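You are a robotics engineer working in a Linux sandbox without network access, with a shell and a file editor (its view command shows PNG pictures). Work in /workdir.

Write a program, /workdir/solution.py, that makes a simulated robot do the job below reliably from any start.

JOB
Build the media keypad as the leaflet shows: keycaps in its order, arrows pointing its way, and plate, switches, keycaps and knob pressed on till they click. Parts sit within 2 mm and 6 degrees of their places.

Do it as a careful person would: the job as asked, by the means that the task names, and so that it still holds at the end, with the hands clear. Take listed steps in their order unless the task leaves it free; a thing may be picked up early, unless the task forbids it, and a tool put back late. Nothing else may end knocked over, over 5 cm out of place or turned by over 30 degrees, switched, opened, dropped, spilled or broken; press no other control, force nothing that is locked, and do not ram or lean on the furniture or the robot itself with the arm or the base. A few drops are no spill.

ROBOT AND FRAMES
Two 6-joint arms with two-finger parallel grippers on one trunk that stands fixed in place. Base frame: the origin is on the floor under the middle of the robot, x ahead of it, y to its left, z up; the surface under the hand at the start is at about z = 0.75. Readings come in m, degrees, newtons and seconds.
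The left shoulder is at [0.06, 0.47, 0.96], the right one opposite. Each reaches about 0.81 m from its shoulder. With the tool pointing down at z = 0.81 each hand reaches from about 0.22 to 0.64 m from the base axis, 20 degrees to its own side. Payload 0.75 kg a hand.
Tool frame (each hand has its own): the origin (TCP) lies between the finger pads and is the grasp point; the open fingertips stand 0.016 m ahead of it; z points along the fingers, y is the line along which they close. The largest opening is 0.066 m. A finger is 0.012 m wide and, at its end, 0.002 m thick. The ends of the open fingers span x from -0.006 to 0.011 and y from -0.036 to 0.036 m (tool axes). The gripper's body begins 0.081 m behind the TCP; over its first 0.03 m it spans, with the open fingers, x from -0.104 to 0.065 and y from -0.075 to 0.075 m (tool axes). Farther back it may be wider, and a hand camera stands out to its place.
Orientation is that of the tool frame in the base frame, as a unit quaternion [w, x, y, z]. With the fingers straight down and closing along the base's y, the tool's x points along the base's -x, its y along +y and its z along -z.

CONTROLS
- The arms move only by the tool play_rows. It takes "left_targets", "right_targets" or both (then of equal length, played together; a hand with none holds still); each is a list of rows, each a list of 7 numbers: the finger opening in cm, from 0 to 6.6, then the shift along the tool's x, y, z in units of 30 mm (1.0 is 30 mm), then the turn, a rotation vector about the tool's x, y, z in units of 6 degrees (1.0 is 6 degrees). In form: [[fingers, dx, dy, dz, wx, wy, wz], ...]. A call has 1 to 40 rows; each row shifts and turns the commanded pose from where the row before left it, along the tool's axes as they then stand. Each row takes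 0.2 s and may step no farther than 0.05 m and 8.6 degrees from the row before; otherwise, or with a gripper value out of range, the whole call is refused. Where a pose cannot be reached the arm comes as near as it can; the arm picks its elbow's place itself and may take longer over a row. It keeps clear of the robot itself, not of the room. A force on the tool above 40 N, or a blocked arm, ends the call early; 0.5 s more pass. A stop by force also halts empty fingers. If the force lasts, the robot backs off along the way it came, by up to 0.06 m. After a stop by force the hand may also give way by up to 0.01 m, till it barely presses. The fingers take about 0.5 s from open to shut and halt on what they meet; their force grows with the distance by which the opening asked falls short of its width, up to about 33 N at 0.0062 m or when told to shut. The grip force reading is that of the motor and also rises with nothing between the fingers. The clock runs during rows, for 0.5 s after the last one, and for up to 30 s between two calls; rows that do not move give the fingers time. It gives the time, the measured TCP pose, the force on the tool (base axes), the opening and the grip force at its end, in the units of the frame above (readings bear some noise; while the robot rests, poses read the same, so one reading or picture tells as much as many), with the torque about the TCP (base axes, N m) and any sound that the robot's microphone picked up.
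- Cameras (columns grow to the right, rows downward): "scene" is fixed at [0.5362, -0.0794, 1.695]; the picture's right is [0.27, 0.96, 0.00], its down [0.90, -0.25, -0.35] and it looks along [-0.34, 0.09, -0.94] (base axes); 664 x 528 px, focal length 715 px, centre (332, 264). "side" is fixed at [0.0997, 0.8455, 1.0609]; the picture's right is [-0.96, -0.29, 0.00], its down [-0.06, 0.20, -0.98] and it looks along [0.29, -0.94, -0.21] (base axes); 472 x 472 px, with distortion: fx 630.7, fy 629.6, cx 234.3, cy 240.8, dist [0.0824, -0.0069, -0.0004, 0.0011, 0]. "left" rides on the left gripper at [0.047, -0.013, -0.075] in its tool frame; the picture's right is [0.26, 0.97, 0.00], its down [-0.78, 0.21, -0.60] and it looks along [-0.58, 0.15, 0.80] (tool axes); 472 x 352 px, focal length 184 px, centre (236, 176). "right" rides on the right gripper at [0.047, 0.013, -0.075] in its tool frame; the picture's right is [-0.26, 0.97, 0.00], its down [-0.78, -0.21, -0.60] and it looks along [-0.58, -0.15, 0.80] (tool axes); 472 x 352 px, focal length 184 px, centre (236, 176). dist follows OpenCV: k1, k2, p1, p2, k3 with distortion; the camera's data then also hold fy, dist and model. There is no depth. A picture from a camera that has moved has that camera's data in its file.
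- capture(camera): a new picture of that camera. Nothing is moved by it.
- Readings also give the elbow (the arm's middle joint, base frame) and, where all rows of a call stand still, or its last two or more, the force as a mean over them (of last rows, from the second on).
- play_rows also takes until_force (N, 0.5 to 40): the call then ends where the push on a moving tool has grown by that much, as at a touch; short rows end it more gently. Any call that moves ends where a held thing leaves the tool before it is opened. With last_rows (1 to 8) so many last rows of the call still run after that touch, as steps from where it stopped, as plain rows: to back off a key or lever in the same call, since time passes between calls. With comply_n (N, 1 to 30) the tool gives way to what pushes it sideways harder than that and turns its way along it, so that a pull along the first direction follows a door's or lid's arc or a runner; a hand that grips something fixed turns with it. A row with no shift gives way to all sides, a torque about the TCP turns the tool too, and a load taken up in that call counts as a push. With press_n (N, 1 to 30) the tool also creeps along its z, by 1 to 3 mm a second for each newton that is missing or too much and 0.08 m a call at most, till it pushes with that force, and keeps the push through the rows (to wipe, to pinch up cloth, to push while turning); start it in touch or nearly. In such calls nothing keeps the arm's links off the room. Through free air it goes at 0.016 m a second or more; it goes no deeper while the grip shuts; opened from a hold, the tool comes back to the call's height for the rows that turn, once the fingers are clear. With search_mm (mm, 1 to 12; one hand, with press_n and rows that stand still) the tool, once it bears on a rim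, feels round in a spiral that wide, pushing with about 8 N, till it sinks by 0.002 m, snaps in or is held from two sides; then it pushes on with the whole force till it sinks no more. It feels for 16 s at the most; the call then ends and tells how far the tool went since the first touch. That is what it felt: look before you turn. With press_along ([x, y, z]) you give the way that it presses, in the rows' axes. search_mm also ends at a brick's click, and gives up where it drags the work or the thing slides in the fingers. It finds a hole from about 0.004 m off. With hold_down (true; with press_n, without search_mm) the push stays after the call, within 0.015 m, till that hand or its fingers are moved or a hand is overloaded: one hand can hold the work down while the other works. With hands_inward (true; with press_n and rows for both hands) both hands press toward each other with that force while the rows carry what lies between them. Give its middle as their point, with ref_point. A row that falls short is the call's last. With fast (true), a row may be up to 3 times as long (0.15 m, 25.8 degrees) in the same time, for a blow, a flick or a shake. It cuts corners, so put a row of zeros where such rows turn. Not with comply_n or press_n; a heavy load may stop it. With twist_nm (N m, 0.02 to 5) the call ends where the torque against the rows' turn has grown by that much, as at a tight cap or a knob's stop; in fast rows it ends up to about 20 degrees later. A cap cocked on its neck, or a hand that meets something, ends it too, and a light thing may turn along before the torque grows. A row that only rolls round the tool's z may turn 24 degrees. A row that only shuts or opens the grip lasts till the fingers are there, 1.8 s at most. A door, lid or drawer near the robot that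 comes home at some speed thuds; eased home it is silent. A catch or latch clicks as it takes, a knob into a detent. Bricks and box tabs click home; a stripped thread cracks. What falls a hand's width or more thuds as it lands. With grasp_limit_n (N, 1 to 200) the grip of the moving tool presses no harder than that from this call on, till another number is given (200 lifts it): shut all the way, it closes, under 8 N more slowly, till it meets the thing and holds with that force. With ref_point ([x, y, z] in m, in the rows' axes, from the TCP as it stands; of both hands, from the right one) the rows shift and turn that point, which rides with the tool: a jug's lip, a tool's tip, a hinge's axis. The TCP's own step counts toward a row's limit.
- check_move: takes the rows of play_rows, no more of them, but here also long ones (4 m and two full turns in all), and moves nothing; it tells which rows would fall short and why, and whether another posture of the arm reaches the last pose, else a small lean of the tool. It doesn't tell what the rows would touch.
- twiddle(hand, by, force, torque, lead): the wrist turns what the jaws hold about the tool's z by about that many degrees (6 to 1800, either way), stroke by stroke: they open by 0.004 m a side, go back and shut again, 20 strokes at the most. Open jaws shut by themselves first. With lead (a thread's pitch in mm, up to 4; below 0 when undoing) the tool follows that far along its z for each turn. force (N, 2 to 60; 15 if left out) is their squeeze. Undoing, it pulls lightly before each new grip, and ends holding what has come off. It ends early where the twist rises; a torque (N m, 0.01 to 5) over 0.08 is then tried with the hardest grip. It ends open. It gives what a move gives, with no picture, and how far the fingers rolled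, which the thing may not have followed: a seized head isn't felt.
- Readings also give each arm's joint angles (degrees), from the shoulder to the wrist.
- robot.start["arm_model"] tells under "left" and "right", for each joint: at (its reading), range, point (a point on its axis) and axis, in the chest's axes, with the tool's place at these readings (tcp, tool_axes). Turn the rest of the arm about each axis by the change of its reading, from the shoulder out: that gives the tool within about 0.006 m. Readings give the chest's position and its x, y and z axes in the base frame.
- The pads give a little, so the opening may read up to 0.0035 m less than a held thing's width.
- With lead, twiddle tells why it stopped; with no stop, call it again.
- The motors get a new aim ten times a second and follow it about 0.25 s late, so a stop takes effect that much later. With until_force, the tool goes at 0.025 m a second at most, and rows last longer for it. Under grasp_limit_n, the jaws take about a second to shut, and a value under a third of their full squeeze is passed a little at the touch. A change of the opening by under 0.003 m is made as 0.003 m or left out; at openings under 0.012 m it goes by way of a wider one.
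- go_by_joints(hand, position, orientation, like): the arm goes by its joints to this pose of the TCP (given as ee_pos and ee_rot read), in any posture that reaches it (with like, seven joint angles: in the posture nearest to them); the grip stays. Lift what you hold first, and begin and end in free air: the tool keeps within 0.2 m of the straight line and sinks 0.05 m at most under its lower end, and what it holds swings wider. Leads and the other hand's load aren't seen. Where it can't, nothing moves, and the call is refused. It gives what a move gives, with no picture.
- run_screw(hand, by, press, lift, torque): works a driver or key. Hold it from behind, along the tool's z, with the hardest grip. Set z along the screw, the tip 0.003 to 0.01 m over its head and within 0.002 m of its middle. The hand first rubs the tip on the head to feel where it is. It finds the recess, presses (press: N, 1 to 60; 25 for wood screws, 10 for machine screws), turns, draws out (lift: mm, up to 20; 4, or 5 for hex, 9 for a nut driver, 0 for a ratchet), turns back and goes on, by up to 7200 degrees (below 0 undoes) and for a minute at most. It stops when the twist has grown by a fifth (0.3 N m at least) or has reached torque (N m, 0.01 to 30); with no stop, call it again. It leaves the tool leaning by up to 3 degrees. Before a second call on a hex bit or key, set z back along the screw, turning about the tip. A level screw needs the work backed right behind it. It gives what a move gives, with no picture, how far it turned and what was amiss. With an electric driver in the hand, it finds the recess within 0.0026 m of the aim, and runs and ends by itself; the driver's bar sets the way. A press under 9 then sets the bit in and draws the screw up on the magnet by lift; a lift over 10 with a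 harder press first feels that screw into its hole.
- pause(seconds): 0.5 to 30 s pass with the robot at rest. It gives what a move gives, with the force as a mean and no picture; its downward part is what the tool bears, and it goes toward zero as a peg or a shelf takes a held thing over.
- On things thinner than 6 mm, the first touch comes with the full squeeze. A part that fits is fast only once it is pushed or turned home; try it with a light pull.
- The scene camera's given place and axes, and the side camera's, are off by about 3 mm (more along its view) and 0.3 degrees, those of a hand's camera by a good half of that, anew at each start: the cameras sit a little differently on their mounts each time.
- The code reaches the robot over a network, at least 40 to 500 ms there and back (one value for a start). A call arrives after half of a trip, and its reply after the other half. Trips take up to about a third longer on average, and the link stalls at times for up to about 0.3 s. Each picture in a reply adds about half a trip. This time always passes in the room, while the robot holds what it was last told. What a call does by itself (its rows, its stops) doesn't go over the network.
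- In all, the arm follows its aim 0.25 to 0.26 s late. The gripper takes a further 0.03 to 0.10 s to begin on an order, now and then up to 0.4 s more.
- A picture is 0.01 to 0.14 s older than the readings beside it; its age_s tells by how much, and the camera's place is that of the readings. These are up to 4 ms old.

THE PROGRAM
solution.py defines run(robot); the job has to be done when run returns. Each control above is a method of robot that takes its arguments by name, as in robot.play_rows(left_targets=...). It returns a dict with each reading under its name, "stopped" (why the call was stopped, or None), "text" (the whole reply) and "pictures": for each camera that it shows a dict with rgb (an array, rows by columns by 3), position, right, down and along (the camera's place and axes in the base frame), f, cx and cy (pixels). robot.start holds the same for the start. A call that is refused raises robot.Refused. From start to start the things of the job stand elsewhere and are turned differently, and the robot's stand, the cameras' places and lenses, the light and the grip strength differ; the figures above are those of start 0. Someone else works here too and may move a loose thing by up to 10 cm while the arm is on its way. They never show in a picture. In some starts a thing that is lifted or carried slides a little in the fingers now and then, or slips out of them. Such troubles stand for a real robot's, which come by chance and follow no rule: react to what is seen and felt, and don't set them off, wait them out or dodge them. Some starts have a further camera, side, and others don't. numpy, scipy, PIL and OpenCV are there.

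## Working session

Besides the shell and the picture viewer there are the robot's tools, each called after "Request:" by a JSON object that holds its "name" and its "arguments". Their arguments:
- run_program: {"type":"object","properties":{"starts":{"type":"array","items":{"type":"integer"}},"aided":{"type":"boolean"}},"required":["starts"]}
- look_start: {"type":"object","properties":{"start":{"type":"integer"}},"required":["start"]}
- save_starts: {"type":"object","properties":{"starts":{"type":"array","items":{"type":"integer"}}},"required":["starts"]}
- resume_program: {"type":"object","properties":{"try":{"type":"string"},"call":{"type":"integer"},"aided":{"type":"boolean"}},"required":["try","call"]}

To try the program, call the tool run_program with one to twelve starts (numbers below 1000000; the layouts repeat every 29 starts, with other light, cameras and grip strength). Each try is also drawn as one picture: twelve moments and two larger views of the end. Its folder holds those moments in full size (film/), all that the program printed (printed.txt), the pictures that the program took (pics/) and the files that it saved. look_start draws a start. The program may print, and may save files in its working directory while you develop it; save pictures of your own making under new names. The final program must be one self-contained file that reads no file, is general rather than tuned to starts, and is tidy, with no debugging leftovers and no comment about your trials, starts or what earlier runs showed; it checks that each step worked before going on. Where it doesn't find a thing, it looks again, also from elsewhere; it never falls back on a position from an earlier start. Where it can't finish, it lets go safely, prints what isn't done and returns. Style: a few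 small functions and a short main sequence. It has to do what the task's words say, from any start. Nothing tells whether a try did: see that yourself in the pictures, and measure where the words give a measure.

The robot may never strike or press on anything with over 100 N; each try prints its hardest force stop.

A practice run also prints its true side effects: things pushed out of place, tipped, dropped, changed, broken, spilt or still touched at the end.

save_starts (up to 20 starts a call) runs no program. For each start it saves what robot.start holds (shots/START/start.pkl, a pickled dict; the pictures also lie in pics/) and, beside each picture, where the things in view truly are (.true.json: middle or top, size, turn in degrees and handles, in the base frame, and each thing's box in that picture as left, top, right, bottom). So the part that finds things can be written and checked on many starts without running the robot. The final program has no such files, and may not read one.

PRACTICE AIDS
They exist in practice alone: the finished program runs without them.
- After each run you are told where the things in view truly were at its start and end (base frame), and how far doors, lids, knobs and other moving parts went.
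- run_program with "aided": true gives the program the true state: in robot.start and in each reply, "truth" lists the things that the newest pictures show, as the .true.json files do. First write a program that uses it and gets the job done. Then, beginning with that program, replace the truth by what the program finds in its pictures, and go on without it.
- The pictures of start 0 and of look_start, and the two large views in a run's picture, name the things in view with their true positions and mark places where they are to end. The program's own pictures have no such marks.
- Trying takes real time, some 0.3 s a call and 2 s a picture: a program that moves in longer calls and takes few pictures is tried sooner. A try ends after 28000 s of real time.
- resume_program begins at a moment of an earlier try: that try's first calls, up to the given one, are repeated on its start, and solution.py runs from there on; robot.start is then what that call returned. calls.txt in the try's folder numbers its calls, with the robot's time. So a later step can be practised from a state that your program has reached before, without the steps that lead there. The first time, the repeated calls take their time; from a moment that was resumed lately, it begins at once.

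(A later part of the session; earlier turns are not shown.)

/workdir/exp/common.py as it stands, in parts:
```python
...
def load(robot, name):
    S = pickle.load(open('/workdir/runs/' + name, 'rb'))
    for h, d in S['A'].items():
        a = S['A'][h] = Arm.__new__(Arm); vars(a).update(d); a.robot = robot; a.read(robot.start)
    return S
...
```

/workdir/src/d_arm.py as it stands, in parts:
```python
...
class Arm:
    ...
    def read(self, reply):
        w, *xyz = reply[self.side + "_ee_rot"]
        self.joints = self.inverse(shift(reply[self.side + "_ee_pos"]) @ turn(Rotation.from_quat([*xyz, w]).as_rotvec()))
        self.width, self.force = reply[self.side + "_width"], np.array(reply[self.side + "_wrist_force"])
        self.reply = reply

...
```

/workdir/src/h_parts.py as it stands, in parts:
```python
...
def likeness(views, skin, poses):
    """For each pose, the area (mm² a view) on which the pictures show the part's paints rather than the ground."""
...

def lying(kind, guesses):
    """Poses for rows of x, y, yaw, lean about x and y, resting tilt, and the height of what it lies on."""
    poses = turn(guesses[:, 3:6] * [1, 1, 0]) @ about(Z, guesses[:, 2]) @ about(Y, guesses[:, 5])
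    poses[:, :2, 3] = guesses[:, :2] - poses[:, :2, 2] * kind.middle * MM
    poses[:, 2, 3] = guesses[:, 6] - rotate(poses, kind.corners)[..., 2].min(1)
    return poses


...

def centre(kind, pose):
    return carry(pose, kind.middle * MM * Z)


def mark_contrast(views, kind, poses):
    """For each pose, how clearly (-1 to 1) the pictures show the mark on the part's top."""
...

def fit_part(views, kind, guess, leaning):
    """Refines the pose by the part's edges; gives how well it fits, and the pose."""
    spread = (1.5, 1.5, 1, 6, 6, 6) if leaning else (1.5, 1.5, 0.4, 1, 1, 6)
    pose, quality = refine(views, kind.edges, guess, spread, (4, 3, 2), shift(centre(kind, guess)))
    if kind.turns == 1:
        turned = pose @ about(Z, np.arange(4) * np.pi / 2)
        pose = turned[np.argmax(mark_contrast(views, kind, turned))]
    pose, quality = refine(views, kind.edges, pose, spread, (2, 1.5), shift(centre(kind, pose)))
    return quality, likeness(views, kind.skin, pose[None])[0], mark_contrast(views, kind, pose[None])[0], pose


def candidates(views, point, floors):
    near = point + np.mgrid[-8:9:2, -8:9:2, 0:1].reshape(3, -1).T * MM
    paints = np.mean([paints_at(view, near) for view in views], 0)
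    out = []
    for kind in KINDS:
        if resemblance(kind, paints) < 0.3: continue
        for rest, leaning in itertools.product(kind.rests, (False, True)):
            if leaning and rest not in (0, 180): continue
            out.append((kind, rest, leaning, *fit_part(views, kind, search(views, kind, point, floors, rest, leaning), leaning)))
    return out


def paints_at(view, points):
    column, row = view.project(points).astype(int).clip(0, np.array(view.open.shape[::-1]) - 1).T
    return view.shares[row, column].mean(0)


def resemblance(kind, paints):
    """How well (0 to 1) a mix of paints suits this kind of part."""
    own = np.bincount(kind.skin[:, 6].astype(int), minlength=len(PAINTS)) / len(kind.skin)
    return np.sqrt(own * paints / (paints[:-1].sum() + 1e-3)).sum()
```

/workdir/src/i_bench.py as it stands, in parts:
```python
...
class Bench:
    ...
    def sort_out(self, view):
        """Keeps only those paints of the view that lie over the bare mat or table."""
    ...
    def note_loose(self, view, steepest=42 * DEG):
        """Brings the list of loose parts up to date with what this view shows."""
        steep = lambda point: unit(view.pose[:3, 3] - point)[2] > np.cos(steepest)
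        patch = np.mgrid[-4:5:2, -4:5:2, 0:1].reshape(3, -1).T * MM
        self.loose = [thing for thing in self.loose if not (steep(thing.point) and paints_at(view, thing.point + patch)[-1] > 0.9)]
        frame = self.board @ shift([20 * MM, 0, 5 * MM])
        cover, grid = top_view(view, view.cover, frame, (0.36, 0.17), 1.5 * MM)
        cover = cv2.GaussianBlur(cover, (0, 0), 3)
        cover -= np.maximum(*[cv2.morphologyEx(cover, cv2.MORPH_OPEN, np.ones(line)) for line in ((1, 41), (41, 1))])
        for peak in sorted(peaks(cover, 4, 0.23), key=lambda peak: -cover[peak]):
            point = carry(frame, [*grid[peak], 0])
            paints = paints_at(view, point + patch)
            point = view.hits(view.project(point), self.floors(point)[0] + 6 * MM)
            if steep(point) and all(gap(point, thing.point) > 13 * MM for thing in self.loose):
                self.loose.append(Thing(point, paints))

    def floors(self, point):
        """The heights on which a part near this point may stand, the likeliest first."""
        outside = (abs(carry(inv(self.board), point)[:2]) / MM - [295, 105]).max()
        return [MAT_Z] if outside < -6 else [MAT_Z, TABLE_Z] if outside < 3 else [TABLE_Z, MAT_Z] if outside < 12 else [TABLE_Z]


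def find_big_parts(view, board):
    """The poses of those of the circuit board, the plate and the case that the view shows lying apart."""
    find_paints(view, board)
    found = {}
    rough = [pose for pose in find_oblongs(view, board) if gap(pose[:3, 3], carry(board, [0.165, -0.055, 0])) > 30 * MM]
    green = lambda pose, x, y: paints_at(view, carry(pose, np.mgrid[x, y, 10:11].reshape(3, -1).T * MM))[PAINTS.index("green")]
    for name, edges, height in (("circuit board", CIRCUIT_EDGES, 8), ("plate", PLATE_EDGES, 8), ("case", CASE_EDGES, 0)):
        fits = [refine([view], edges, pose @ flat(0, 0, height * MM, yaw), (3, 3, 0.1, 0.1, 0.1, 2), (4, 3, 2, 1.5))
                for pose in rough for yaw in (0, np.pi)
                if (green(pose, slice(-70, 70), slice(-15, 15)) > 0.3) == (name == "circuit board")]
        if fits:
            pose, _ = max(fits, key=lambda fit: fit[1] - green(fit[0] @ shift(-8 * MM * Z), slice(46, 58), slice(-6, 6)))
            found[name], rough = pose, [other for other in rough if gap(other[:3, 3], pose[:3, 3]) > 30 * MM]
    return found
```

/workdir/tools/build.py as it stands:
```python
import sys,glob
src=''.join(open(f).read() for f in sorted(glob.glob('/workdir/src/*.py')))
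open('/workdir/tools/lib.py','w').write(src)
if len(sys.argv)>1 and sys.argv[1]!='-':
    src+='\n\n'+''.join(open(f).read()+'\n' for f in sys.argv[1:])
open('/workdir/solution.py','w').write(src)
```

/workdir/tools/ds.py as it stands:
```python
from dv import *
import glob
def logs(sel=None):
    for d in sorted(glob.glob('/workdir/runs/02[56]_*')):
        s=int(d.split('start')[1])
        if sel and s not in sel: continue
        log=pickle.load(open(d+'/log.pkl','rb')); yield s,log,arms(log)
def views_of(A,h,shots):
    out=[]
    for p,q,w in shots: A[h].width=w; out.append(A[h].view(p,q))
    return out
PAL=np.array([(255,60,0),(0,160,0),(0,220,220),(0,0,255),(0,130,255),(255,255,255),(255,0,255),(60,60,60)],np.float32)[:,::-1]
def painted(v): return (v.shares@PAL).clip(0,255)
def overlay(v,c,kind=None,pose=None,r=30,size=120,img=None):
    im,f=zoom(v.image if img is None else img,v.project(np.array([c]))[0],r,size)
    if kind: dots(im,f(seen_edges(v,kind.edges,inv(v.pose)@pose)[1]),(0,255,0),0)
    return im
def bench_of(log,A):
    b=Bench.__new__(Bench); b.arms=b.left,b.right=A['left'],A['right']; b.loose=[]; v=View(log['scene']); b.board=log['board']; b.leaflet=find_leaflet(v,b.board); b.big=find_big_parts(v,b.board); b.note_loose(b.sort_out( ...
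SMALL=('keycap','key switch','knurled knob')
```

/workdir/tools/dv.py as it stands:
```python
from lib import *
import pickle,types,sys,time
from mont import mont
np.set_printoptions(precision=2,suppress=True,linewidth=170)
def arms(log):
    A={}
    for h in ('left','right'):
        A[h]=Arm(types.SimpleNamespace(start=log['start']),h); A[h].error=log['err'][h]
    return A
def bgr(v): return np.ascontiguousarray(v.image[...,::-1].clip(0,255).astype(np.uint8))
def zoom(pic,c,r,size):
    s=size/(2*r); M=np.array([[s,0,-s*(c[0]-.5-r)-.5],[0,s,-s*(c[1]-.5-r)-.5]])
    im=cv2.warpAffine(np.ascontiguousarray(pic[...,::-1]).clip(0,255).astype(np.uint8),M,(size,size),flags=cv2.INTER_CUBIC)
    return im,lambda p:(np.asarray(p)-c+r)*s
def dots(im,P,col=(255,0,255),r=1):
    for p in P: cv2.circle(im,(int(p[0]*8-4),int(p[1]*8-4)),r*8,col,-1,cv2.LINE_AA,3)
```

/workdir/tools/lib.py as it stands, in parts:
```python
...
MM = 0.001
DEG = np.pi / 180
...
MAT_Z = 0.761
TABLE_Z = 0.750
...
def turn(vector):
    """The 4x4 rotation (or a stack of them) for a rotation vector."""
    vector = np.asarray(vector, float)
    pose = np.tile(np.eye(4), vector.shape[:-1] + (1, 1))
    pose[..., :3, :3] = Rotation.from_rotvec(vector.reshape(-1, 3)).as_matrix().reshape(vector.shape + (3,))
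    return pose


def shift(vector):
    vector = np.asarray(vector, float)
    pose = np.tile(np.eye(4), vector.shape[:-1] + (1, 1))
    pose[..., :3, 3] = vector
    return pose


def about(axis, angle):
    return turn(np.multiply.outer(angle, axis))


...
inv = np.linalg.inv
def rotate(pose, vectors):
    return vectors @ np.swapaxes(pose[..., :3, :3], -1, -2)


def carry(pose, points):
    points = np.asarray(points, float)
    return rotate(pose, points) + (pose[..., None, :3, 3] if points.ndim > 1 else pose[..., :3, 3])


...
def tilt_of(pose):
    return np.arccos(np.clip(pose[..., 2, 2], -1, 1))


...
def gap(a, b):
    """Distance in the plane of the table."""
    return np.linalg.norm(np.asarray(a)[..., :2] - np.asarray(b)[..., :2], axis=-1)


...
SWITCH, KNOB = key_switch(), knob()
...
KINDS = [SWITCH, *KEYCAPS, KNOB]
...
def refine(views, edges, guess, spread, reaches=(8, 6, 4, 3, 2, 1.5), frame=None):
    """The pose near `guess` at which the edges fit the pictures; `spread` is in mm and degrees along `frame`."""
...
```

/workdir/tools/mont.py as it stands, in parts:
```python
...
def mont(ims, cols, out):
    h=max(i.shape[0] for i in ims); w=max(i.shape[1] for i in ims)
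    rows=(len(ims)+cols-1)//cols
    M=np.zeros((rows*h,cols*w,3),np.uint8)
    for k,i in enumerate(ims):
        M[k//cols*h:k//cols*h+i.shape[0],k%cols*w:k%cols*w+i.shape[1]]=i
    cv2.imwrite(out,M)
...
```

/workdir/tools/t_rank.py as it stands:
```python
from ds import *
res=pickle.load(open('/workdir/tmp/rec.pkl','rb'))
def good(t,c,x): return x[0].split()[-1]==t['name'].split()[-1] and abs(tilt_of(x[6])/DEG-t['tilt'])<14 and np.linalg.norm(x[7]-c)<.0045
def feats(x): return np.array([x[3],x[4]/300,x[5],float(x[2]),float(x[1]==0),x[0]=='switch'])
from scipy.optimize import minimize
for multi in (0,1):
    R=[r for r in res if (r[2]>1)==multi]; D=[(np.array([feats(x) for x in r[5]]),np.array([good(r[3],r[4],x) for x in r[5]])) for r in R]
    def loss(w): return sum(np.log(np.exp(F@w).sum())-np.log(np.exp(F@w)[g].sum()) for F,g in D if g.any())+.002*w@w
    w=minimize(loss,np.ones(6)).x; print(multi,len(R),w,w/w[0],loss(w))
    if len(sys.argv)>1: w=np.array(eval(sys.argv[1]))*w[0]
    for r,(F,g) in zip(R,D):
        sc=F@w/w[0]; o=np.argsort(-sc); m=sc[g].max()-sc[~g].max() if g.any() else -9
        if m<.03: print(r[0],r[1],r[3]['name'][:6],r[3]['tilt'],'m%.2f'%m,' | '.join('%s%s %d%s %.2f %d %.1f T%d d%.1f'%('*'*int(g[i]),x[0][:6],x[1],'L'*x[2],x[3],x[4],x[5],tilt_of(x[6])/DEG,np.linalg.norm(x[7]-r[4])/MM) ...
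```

```bash
cd /workdir; mkdir -p bak; cp -r src bak/src_0615; cd tools; sed -i 's/R=\[r for r in res if (r\[2\]>1)==multi\]/R=[r for r in res if (r[2]>1)==multi and r[5] and r[3]["name"]]/' t_rank.py; python3 t_rank.py; python3 - <<'E'
import pickle
res=pickle.load(open('/workdir/tmp/rec.pkl','rb'))
print([(r[0],r[1],r[2],r[3]['name'],r[3]['tilt']) for r in res if not r[5]])
E
```

```text
0 121 [26.6   8.51  4.42 -4.63  0.73 -2.03] [ 1.    0.32  0.17 -0.17  0.03 -0.08] 11.13259209320399
31 3 key sw 0 m-9.00 white  0 0.37 127 0.2 T0 d15.7 | switch 0 0.31 198 0.4 T0 d12.9 | switch 0L 0.41 203 0.4 T15 d11.4
31 4 key sw 104 m0.01 *switch 104 0.38 120 0.0 T102 d1.7 | white  98 0.27 139 0.0 T99 d2.6 | white  0 0.18 157 0.1 T0 d5.6
31 10 knurle 34 m0.01 *knob 0L 0.36 458 0.0 T38 d3.7 | knob 0 0.22 416 0.0 T0 d7.3 | knob 180 0.19 419 0.0 T179 d7.4
49 3 key sw 0 m-9.00 switch 0 0.42 222 0.2 T0 d11.5 | switch 0L 0.47 230 0.2 T7 d10.8 | white  0L 0.41 155 0.1 T12 d14.4
29 10 knurle 0 m-9.00 knob 0 0.69 313 0.0 T1 d10.9 | knob 0L 0.69 318 0.0 T13 d8.3 | knob 180 0.51 316 0.0 T178 d11.1
33 0 key sw 0 m-9.00 switch 0 0.45 227 0.1 T0 d11.2 | switch 0L 0.44 219 0.1 T2 d10.7 | white  0L 0.42 164 -0.0 T5 d14.7
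33 3 key sw 0 m-9.00 switch 0 0.49 213 0.2 T0 d11.2 | switch 0L 0.52 215 0.2 T2 d11.5 | white  0L 0.45 107 0.1 T12 d14.7
33 4 key sw 0 m-9.00 switch 0 0.36 186 0.4 T0 d11.5 | switch 0L 0.48 204 0.4 T15 d9.5 | white  0L 0.46 144 0.2 T4 d15.5
34 0 key sw 0 m-9.00 switch 0 0.38 225 0.1 T0 d11.3 | switch 0L 0.42 233 0.1 T7 d10.9 | white  0 0.27 140 -0.2 T0 d14.0
36 8 keycap 180 m0.01 *white  180 0.31 288 0.0 T179 d1.7 | white  0 0.38 245 -0.4 T0 d1.4 | white  180L 0.29 300 0.0 T159 d4.3
41 7 key sw 0 m-9.00 switch 0 0.44 214 0.1 T0 d11.5 | switch 0L 0.47 223 0.2 T6 d11.9 | switch 73 0.36 107 -0.1 T73 d10.0
41 9 keycap 0 m-0.03 switch 0 0.35 187 0.4 T0 d3.5 | *white  0 0.34 138 0.1 T0 d3.2 | switch 0L 0.42 203 0.5 T13 d3.5
42 6 keycap 46 m-9.00 blue k 180 0.34 270 0.0 T179 d7.6 | blue k 0 0.21 270 0.0 T0 d7.6 | blue k 180L 0.33 291 0.0 T138 d2.2
42 9 keycap 0 m-9.00 red ke 0 0.45 268 0.5 T1 d11.1 | red ke 0L 0.46 268 0.5 T1 d10.0 | red ke 180 0.23 222 0.0 T179 d11.0
51 9 keycap 0 m0.01 *white  0 0.38 212 0.4 T0 d1.6 | white  0L 0.53 206 0.5 T14 d1.2 | switch 0 0.40 212 0.6 T0 d3.3
51 10 keycap 47 m-9.00 red ke 180 0.39 238 0.0 T179 d7.6 | red ke 0L 0.35 237 0.2 T20 d3.8 | red ke 0 0.22 223 -0.1 T0 d7.8
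53 2 keycap 0 m-0.11 blue k 180 0.44 270 0.0 T178 d2.2 | *blue k 0 0.36 214 0.1 T1 d3.6 | blue k 0L 0.42 285 0.2 T14 d2.2
55 6 keycap 0 m-9.00 red ke 0 0.46 270 0.4 T0 d10.9 | red ke 0L 0.54 275 0.4 T9 d8.1 | red ke 98 0.32 192 0.0 T97 d7.6
1 122 [24.7  13.1   5.29 -4.18  1.99 -1.67] [ 1.    0.53  0.21 -0.17  0.08 -0.07] 2.61936463277665
33 4 key sw 0 m-9.00 switch 0 0.26 169 0.2 T0 d10.7 | switch 0L 0.29 166 0.1 T20 d8.6 | white  180 0.24 108 0.0 T179 d13.9
39 0 key sw 147 m-9.00 green  0 0.61 96 0.2 T0 d166.3 | green  0L 0.46 91 0.1 T6 d163.6 | green  180 0.30 61 0.0 T179 d162.7
42 9 keycap 0 m-9.00 red ke 0 0.32 243 0.5 T1 d12.3 | red ke 0L 0.38 248 0.6 T10 d8.0 | red ke 180 0.22 219 0.0 T179 d11.4
[(39, 0, 1, 'key switch', 147)]
```

```bash
cd /workdir; python3 - <<'E'
import pickle,json,numpy as np
s=pickle.load(open('shots/0/start.pkl','rb')); print(s['arm_model']['left']['range'])
for n in range(29):
    T=json.load(open(f'shots/{n}/pics/000_scene.true.json')); T=T if isinstance(T,list) else T['things']
    c=[t for t in T if t['name']=='keypad case']; b=[t for t in T if 'project' in t['name']]; p=[t for t in T if 'circuit' in t['name']]
    m=pickle.load(open(f'shots/{n}/start.pkl','rb')); sh=np.add(m['arm_model']['left']['point'][1],m['chest position'])
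    if not c: print(n,'none'); continue
    c=c[0]; y=np.radians(c['yaw']); d=np.array([np.cos(y),np.sin(y)]); o=np.array(c['centre'][:2])-sh[:2]
    print(n,c['centre'],c['yaw'],'r %.3f ends %.3f %.3f'%(np.hypot(*o),np.hypot(*(o+.054*d)),np.hypot(*(o-.054*d))),'rel yaw %.0f'%((c['yaw']-np.degrees(np.arctan2(o[1],o[0]))+180)%360-180),b and b[0]['centre'],p and (p[0]['centre'],p[0]['yaw']),sh.round(3))
E
```

```text
[[-175.0, 175.0], [-104.0, 70.0], [0.0, 0.0], [2.0, 178.0], [-175.0, 175.0], [-105.0, 126.0], [-175.0, 175.0]]
0 [0.351, 0.094, 0.774] 3.0 r 0.475 ends 0.508 0.447 rel yaw 55 [0.34, 0.06, 0.759] ([0.385, 0.255, 0.779], -90.0) [0.06 0.47 0.96]
1 [0.3, 0.072, 0.774] -148.0 r 0.465 ends 0.469 0.467 rel yaw -89 [0.345, 0.044, 0.759] ([0.386, 0.24, 0.779], -89.0) [0.06 0.47 0.96]
2 [0.453, 0.142, 0.774] -100.0 r 0.512 ends 0.541 0.487 rel yaw -60 [0.39, 0.16, 0.759] ([0.435, 0.355, 0.779], -90.0) [0.06 0.47 0.96]
3 [0.339, 0.229, 0.774] -67.0 r 0.369 ends 0.418 0.321 rel yaw -26 [0.336, 0.214, 0.759] ([0.374, 0.41, 0.779], -88.0) [0.06 0.47 0.96]
4 [0.408, 0.062, 0.774] 32.0 r 0.536 ends 0.547 0.531 rel yaw 82 [0.387, 0.072, 0.759] ([0.425, 0.269, 0.779], -88.0) [0.06 0.47 0.96]
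5 [0.48, 0.098, 0.774] 157.0 r 0.561 ends 0.510 0.612 rel yaw -161 [0.49, 0.11, 0.759] ([0.535, 0.305, 0.779], -90.0) [0.06 0.47 0.96]
6 [0.361, 0.129, 0.774] 174.0 r 0.455 ends 0.417 0.496 rel yaw -137 [0.34, 0.06, 0.759] ([0.385, 0.255, 0.779], -90.0) [0.06 0.47 0.96]
7 [0.435, 0.08, 0.774] 15.0 r 0.541 ends 0.569 0.517 rel yaw 61 [0.44, 0.06, 0.759] ([0.485, 0.255, 0.779], -90.0) [0.06 0.47 0.96]
8 [0.306, 0.196, 0.774] -162.0 r 0.368 ends 0.350 0.393 rel yaw -114 [0.329, 0.156, 0.759] ([0.375, 0.35, 0.779], -90.0) [0.06 0.47 0.96]
9 [0.341, 0.114, 0.774] -21.0 r 0.453 ends 0.501 0.408 rel yaw 31 [] ([0.377, 0.261, 0.779], -88.0) [0.06 0.47 0.96]
10 [0.32, 0.224, 0.774] -5.0 r 0.358 ends 0.402 0.317 rel yaw 38 [0.34, 0.21, 0.759] ([0.385, 0.405, 0.779], -90.0) [0.06 0.47 0.96]
11 [0.395, 0.11, 0.774] -90.0 r 0.492 ends 0.533 0.454 rel yaw -43 [0.34, 0.11, 0.759] ([0.385, 0.305, 0.779], -90.0) [0.06 0.47 0.96]
12 [0.445, 0.11, 0.774] -90.0 r 0.527 ends 0.565 0.492 rel yaw -47 [0.39, 0.11, 0.759] ([0.435, 0.305, 0.779], -90.0) [0.06 0.47 0.96]
13 [0.391, 0.101, 0.774] -7.0 r 0.496 ends 0.538 0.457 rel yaw 41 [0.39, 0.06, 0.759] ([0.435, 0.255, 0.779], -90.0) [0.06 0.47 0.96]
14 [0.267, 0.228, 0.774] 89.0 r 0.318 ends 0.280 0.361 rel yaw 138 [0.34, 0.21, 0.759] ([0.385, 0.405, 0.779], -90.0) [0.06 0.47 0.96]
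15 [0.382, 0.248, 0.774] 168.0 r 0.391 ends 0.342 0.442 rel yaw -157 [0.39, 0.21, 0.759] ([0.435, 0.405, 0.779], -90.0) [0.06 0.47 0.96]
16 [0.276, 0.177, 0.774] -105.0 r 0.364 ends 0.400 0.333 rel yaw -51 [0.34, 0.16, 0.759] ([0.385, 0.355, 0.779], -90.0) [0.06 0.47 0.96]
17 [0.376, 0.121, 0.774] 5.0 r 0.471 ends 0.505 0.440 rel yaw 53 [0.382, 0.064, 0.759] ([0.423, 0.26, 0.779], -89.0) [0.06 0.47 0.96]
18 [0.279, 0.146, 0.774] 45.0 r 0.391 ends 0.384 0.405 rel yaw 101 [] ([0.385, 0.355, 0.779], -90.0) [0.06 0.47 0.96]
19 [0.444, 0.155, 0.774] -90.0 r 0.497 ends 0.533 0.464 rel yaw -51 [0.389, 0.155, 0.759] ([0.435, 0.35, 0.779], -90.0) [0.06 0.47 0.96]
20 [0.435, 0.246, 0.774] 173.0 r 0.437 ends 0.388 0.487 rel yaw -156 [0.44, 0.21, 0.759] ([0.485, 0.405, 0.779], -90.0) [0.06 0.47 0.96]
21 [0.39, 0.032, 0.774] 139.0 r 0.548 ends 0.496 0.601 rel yaw -168 [0.439, 0.012, 0.759] ([0.484, 0.207, 0.779], -90.0) [0.06 0.47 0.96]
22 [0.445, 0.11, 0.774] -90.0 r 0.527 ends 0.565 0.492 rel yaw -47 [0.39, 0.11, 0.759] ([0.435, 0.305, 0.779], -90.0) [0.06 0.47 0.96]
23 [0.35, 0.091, 0.774] 28.0 r 0.477 ends 0.489 0.471 rel yaw 81 [0.339, 0.066, 0.759] ([0.384, 0.261, 0.779], -90.0) [0.06 0.47 0.96]
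24 [0.439, 0.12, 0.774] 12.0 r 0.516 ends 0.549 0.487 rel yaw 55 [0.439, 0.061, 0.759] ([0.491, 0.255, 0.779], -92.0) [0.06 0.47 0.96]
25 [0.343, 0.12, 0.774] 1.0 r 0.450 ends 0.485 0.419 rel yaw 52 [0.327, 0.057, 0.759] ([0.374, 0.252, 0.779], -90.0) [0.06 0.47 0.96]
26 [0.477, 0.254, 0.774] 175.0 r 0.470 ends 0.420 0.520 rel yaw -158 [0.49, 0.21, 0.759] ([0.535, 0.405, 0.779], -90.0) [0.06 0.47 0.96]
27 [0.334, 0.139, 0.774] -24.0 r 0.430 ends 0.479 0.382 rel yaw 26 [0.329, 0.12, 0.759] ([0.376, 0.314, 0.779], -91.0) [0.06 0.47 0.96]
28 [0.445, 0.21, 0.774] -90.0 r 0.464 ends 0.497 0.437 rel yaw -56 [0.39, 0.21, 0.759] ([0.435, 0.405, 0.779], -90.0) [0.06 0.47 0.96]
```

```bash
cd /workdir; python3 - <<'E'
import re
p='src/h_parts.py'; s=open(p).read()
a=s.index('def lying('); b=s.index('def centre(')
s=s[:a]+'''def off_board(board, points):
    """How far (mm) the points lie outside the board's outline."""
    return (abs(carry(inv(board), points)[..., :2]) / MM - [295, 105]).max(-1)


def floor_under(board, points):
    return np.where(off_board(board, points) < 2, MAT_Z, TABLE_Z)


def lying(kind, board, rest, guesses):
    """Poses of a part that rests at this tilt, for rows of x, y, yaw and lean about x and y."""
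    points = guesses[:, :3] * [1, 1, 0]
    poses = turn(guesses[:, [3, 4, 2]] * [1, 1, 0]) @ about(Z, guesses[:, 2]) @ about(Y, rest * DEG)
    poses[:, :3, 3] = points - poses[:, :3, 2] * kind.middle * MM
    poses[:, 2, 3] = floor_under(board, points) - rotate(poses, kind.corners)[..., 2].min(1)
    return poses


def search(views, board, point, kind, rest, leaning):
    """The likeliest pose near the point for a part that lies at this tilt, or leans from there."""
    random = np.random.default_rng(0)
    skin = kind.skin[::4] * [1, 1, 1, 4, 4, 4, 1]
    spread = np.array([5 * MM, 5 * MM, 2, 0.45 * leaning, 0.45 * leaning])
    best = np.array([[*point[:2], 0, 0, 0]])
    for count, keep in ((600, 24), (300, 12), (200, 8), (150, 5), (100, 1)):
        guesses = np.vstack([best, np.resize(best, (count, 5)) + random.normal(size=(count, 5)) * spread])
        poses = lying(kind, board, rest, guesses)
        in_edge = abs(off_board(board, centre(kind, poses)) - 4) < 2 - leaning
        scores = likeness(views, skin, poses) - 0.5 * (gap(guesses, point) / MM) ** 2
        scores -= 999 * (in_edge | (np.hypot(*guesses[:, 3:].T) > 55 * DEG))
        best = guesses[np.argsort(-scores)[:keep]]
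        spread = np.minimum(spread * 0.55, [2 * MM, 2 * MM, 0.3, 0.2, 0.2])
    return lying(kind, board, rest, best)[0]


'''+s[b:]
a=s.index('def fit_part('); b=s.index('def paints_at(')
s=s[:a]+'''def fit_part(views, kind, guess, leaning):
    """Refines the pose by the part's edges; gives a score for how well it explains the pictures, and the pose."""
    spread = (1.5, 1.5, 1, 6, 6, 6) if leaning else (1.5, 1.5, 0.4, 1, 1, 6)
    pose, _ = refine(views, kind.edges, guess, spread, (4, 3, 2), shift(centre(kind, guess)))
    if kind.turns == 1:
        turned = pose @ about(Z, np.arange(4) * np.pi / 2)
        pose = turned[np.argmax(mark_contrast(views, kind, turned))]
    pose, quality = refine(views, kind.edges, pose, spread, (2, 1.5), shift(centre(kind, pose)))
    looks = likeness(views, kind.skin, pose[None]) / 700 + 0.2 * mark_contrast(views, kind, pose[None])
    return quality + looks[0] - 0.17 * leaning + 0.05 * upright(pose) - 0.07 * (kind is SWITCH), pose


def upright(pose):
    return tilt_of(pose) < 15 * DEG


def readings(views, board, point, kinds):
    """What may lie at the point: rows of score, kind and pose, the best first."""
    paints = np.mean([paints_at(view, point + np.mgrid[-8:9:2, -8:9:2, 0:1].reshape(3, -1).T * MM) for view in views], 0)
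    found = []
    for kind in kinds:
        for rest, leaning in [(rest, False) for rest in kind.rests] + [(0, True), (kind.rests[-1], True)]:
            if resemblance(kind, paints) > 0.3:
                score, pose = fit_part(views, kind, search(views, board, point, kind, rest, leaning), leaning)
                found.append((score, kind, pose))
    return sorted(found, key=lambda reading: -reading[0])


'''+s[b:]
open(p,'w').write(s)
p='src/i_bench.py'; s=open(p).read()
s=s.replace('self.floors(point)[0] + 6 * MM','floor_under(self.board, point) + 6 * MM')
a=s.index('    def floors('); b=s.index('def find_big_parts')
s=s[:a].rstrip()+'\n\n\n'+s[b:]
open(p,'w').write(s)
E
python3 tools/build.py; cat > tools/t_rec.py <<'E'
from ds import *
from multiprocessing import Pool
def one(s):
  out=[]
  for s,log,A in logs([s]):
    b=bench_of(log,A)
    for k,(h,t,shots,n) in enumerate(log['close']):
        if not n or (s==34 and h=='right'): continue
        V=[b.sort_out(v) for v in views_of(A,h,shots)]; c=carry(log['fix'],t['centre']); p=min(b.loose,key=lambda o:gap(o.point,c)).point
        if gap(p,c)>.02: p=c
        for W in (V[:1],V):
            t0=time.process_time(); C=readings(W,b.board,p,KINDS); out.append((s,k,len(W),t,c,[(x[0],x[1].name,x[2],centre(x[1],x[2])) for x in C],time.process_time()-t0))
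  return out
res=sum(Pool(2).map(one,[29,31,33,34,36,39,41,42,49,51,53,55]),[])
pickle.dump(res,open('/workdir/tmp/rec.pkl','wb'))
E
cat > tools/t_rank.py <<'E'
from ds import *
res=pickle.load(open('/workdir/tmp/rec.pkl','rb'))
def good(t,c,x): return x[1].split()[-1]==t['name'].split()[-1] and abs(tilt_of(x[2])/DEG-t['tilt'])<14 and np.linalg.norm(x[3]-c)<.0045
for multi in (0,1):
    R=[r for r in res if (r[2]>1)==multi]; print(multi,np.mean([r[6] for r in R]),np.percentile([r[5][0][0] for r in R if r[5]],[0,2,10,50,90]))
    for r in R:
        g=np.array([good(r[3],r[4],x) for x in r[5]]); sc=np.array([x[0] for x in r[5]]); m=sc[g].max()-sc[~g].max() if g.any() else -9
        if m<.06: print(r[0],r[1],r[3]['name'][:6],r[3]['tilt'],'m%.2f'%m,' | '.join('%s%s %.2f T%d d%.1f'%('*'*int(g[i]),x[1][:6],x[0],tilt_of(x[2])/DEG,np.linalg.norm(x[3]-r[4])/MM) for i,x in enumerate(r[5][:3])))
E
cd tools; time python3 t_rec.py; python3 t_rank.py
```

```text
0 0.18823712356557348 [0.43 0.46 0.6  0.84 1.23]
31 2 keycap 0 m-0.04 yellow 0.85 T179 d0.9 | *yellow 0.81 T0 d2.5 | yellow 0.68 T166 d0.5
31 4 key sw 104 m0.03 *switch 0.52 T102 d1.6 | white  0.49 T0 d5.6 | white  0.47 T99 d2.7
31 6 keycap 180 m-0.05 blue k 0.76 T97 d4.6 | *blue k 0.71 T179 d2.7 | *blue k 0.65 T169 d2.1
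31 10 knurle 34 m-0.12 knob 0.85 T0 d7.3 | knob 0.80 T179 d7.5 | knob 0.78 T89 d4.4
36 8 keycap 180 m0.01 *white  0.72 T179 d1.7 | white  0.71 T0 d1.4 | white  0.58 T168 d5.4
49 1 key sw 146 m0.06 *switch 0.51 T145 d1.7 | switch 0.45 T104 d0.9 | *switch 0.39 T140 d3.6
49 4 keycap 37 m-9.00 blue k 0.71 T179 d6.7 | blue k 0.66 T0 d6.8 | blue k 0.54 T160 d3.2
49 9 keycap 180 m-0.01 white  0.83 T0 d1.0 | *white  0.82 T179 d1.1 | white  0.77 T162 d1.9
51 10 keycap 47 m-9.00 red ke 0.69 T179 d7.4 | red ke 0.57 T0 d8.1 | red ke 0.55 T21 d3.0
53 7 keycap 180 m0.03 *yellow 0.71 T179 d0.5 | yellow 0.68 T0 d1.3 | yellow 0.53 T152 d4.3
1 0.37147772349999997 [0.33 0.42 0.58 0.8  1.24]
39 0 key sw 147 m0.02 *switch 0.33 T145 d1.1 | switch 0.31 T1 d2.0 | white  0.24 T179 d3.5
49 4 keycap 37 m-0.11 blue k 0.60 T178 d6.8 | blue k 0.56 T0 d7.0 | blue k 0.54 T164 d3.5
real	0m56.320s
user	1m40.812s
sys	0m1.917s
```

```bash
cd /workdir/tools; cat > t_x.py <<'E'
from ds import *
ims=[]
for s,log,A in logs():
    b=None
    for k,(h,t,shots,n) in enumerate(log['close']):
        if n and 5<t['tilt']<60 or (s,k) in ((31,2),(49,9)):
            b=b or bench_of(log,A)
            c=carry(log['fix'],t['centre']); print(s,k,t['name'],t['tilt'],carry(inv(b.board),c)/MM,t['foot_top_z'],off_board(b.board,c))
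            V=[b.sort_out(v) for v in views_of(A,h,shots)]; p=min(b.loose,key=lambda o:gap(o.point,c)).point; print('   ',(p-c)/MM)
            R=readings(V,b.board,p,KINDS)
            for v in (V+V)[:3]: ims+= [overlay(v,c,size=200),overlay(v,c,R[0][1],R[0][2],size=200)]
mont(ims,6,'/workdir/tmp/a.png')
E
python3 t_x.py
```

```text
31 2 keycap 0 [ 47. -85.   4.] [0.761, 0.77] -19.99999999999993
    [ 0.7  -0.05  2.  ]
31 10 knurled knob 34 [297. 116.   2.] [0.75, 0.776] 10.999999999999872
    [ 0.55 -0.97 -7.  ]
49 4 keycap 37 [ 195. -113.    0.] [0.75, 0.772] 8.0000000000001
    [ 0.99  1.04 -5.  ]
49 6 keycap 47 [ 104. -110.    1.] [0.75, 0.774] 5.000000000000043
    [ 1.03 -0.6  -6.  ]
49 9 keycap 180 [ 254. -128.   -7.] [0.75, 0.759] 23.000000000000114
    [ 2.37 -0.54  2.  ]
29 3 keycap 46 [ 104. -111.    1.] [0.75, 0.773] 6.000000000000014
    [-3.38  0.15 -6.  ]
42 6 keycap 46 [300.  24.   1.] [0.75, 0.774] 5.0
    [ 2.46 -1.03 -6.  ]
51 10 keycap 47 [301.  -9.   1.] [0.75, 0.774] 6.000000000000057
    [ 0.98 -0.31 -6.  ]
```

View /workdir/tmp/a.png

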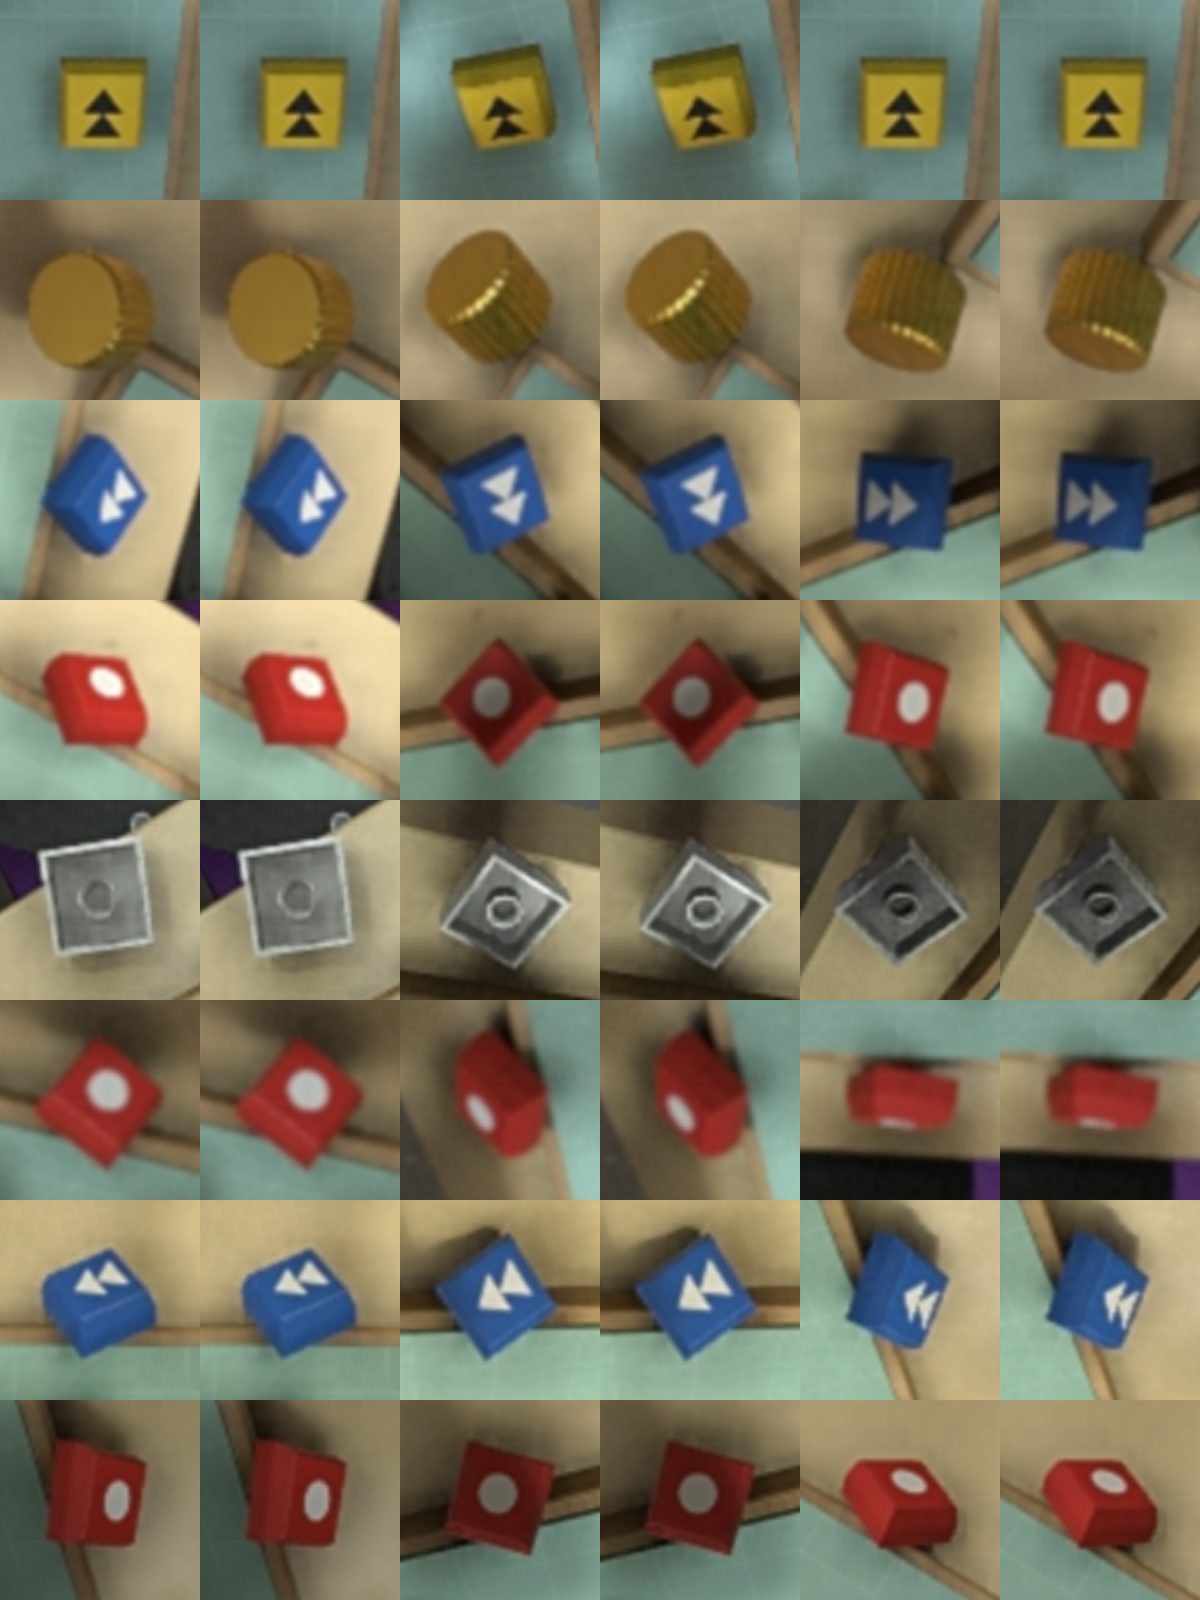

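```bash
cd /workdir; python3 - <<'E'
p='src/h_parts.py'; s=open(p).read()
s=s.replace('def search(views, board, point, kind, rest, leaning):','def search(views, board, point, kind, rest, leaning, random):').replace('''    random = np.random.default_rng(0)
    skin =''','''    skin =''')
s=s.replace('''    found = []
    for kind in kinds:
        for rest, leaning in [(rest, False) for rest in kind.rests] + [(0, True), (kind.rests[-1], True)]:
            if resemblance(kind, paints) > 0.3:
                score, pose = fit_part(views, kind, search(views, board, point, kind, rest, leaning), leaning)
''','''    found, random = [], np.random.default_rng(0)
    for kind in kinds:
        for rest, leaning in 2 * [(rest, False) for rest in kind.rests] + 3 * [(0, True), (0, True), (kind.rests[-1], True)]:
            if resemblance(kind, paints) > 0.3:
                score, pose = fit_part(views, kind, search(views, board, point, kind, rest, leaning, random), leaning)
''')
open(p,'w').write(s)
E
python3 tools/build.py; cd tools; sed -i 's/for W in (V\[:1\],V):/for W in (V[:1],V[:2],V[:3])[:len(V)]:/' t_rec.py; sed -i 's/for multi in (0,1):/for multi in (1,2,3):/; s/(r\[2\]>1)==multi/r[2]==multi/' t_rank.py; sed -i 's/(0,255,0),0)/(0,255,0),1)/' ds.py;  time python3 t_rec.py; python3 t_rank.py
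```

```text
1 0.5952036303278689 [0.44 0.47 0.6  0.84 1.23]
29 10 knurle 0 m-0.07 knob 1.10 T7 d9.2 | knob 1.08 T12 d8.3 | knob 1.08 T3 d9.4
31 4 key sw 104 m0.03 *switch 0.52 T101 d1.6 | *switch 0.51 T102 d1.6 | white  0.49 T0 d5.6
31 6 keycap 180 m-0.05 blue k 0.76 T98 d4.6 | blue k 0.72 T97 d4.6 | *blue k 0.71 T179 d2.7
31 10 knurle 34 m0.00 *knob 0.87 T38 d3.8 | knob 0.86 T0 d7.2 | *knob 0.86 T38 d3.8
36 8 keycap 180 m0.02 *white  0.72 T179 d1.7 | *white  0.72 T179 d1.7 | white  0.71 T0 d1.3
41 9 keycap 0 m-0.35 white  0.77 T14 d1.8 | switch 0.67 T0 d3.5 | white  0.67 T18 d2.6
49 1 key sw 146 m0.05 *switch 0.51 T145 d1.7 | *switch 0.50 T145 d1.7 | switch 0.46 T104 d0.9
51 10 keycap 47 m-9.00 red ke 0.73 T179 d7.6 | red ke 0.70 T179 d7.5 | red ke 0.57 T0 d8.0
53 7 keycap 180 m0.04 *yellow 0.72 T179 d0.5 | *yellow 0.68 T179 d0.4 | yellow 0.68 T0 d1.3
55 8 key sw 146 m-0.00 white  0.44 T0 d3.5 | *switch 0.43 T145 d1.6 | *switch 0.43 T145 d1.6
2 1.091003432762295 [0.4  0.44 0.58 0.83 1.25]
49 1 key sw 146 m0.04 *switch 0.44 T145 d1.5 | *switch 0.44 T145 d1.6 | switch 0.40 T104 d0.9
53 7 keycap 180 m0.06 *yellow 0.73 T179 d0.2 | *yellow 0.73 T179 d0.3 | yellow 0.67 T0 d1.4
3 1.350923091333334 [0.33 0.38 0.47 0.72 0.9 ]
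39 0 key sw 147 m0.01 *switch 0.33 T145 d1.4 | switch 0.31 T1 d2.0 | *switch 0.31 T145 d1.0
real	2m33.120s
user	4m40.337s
sys	0m2.094s
```

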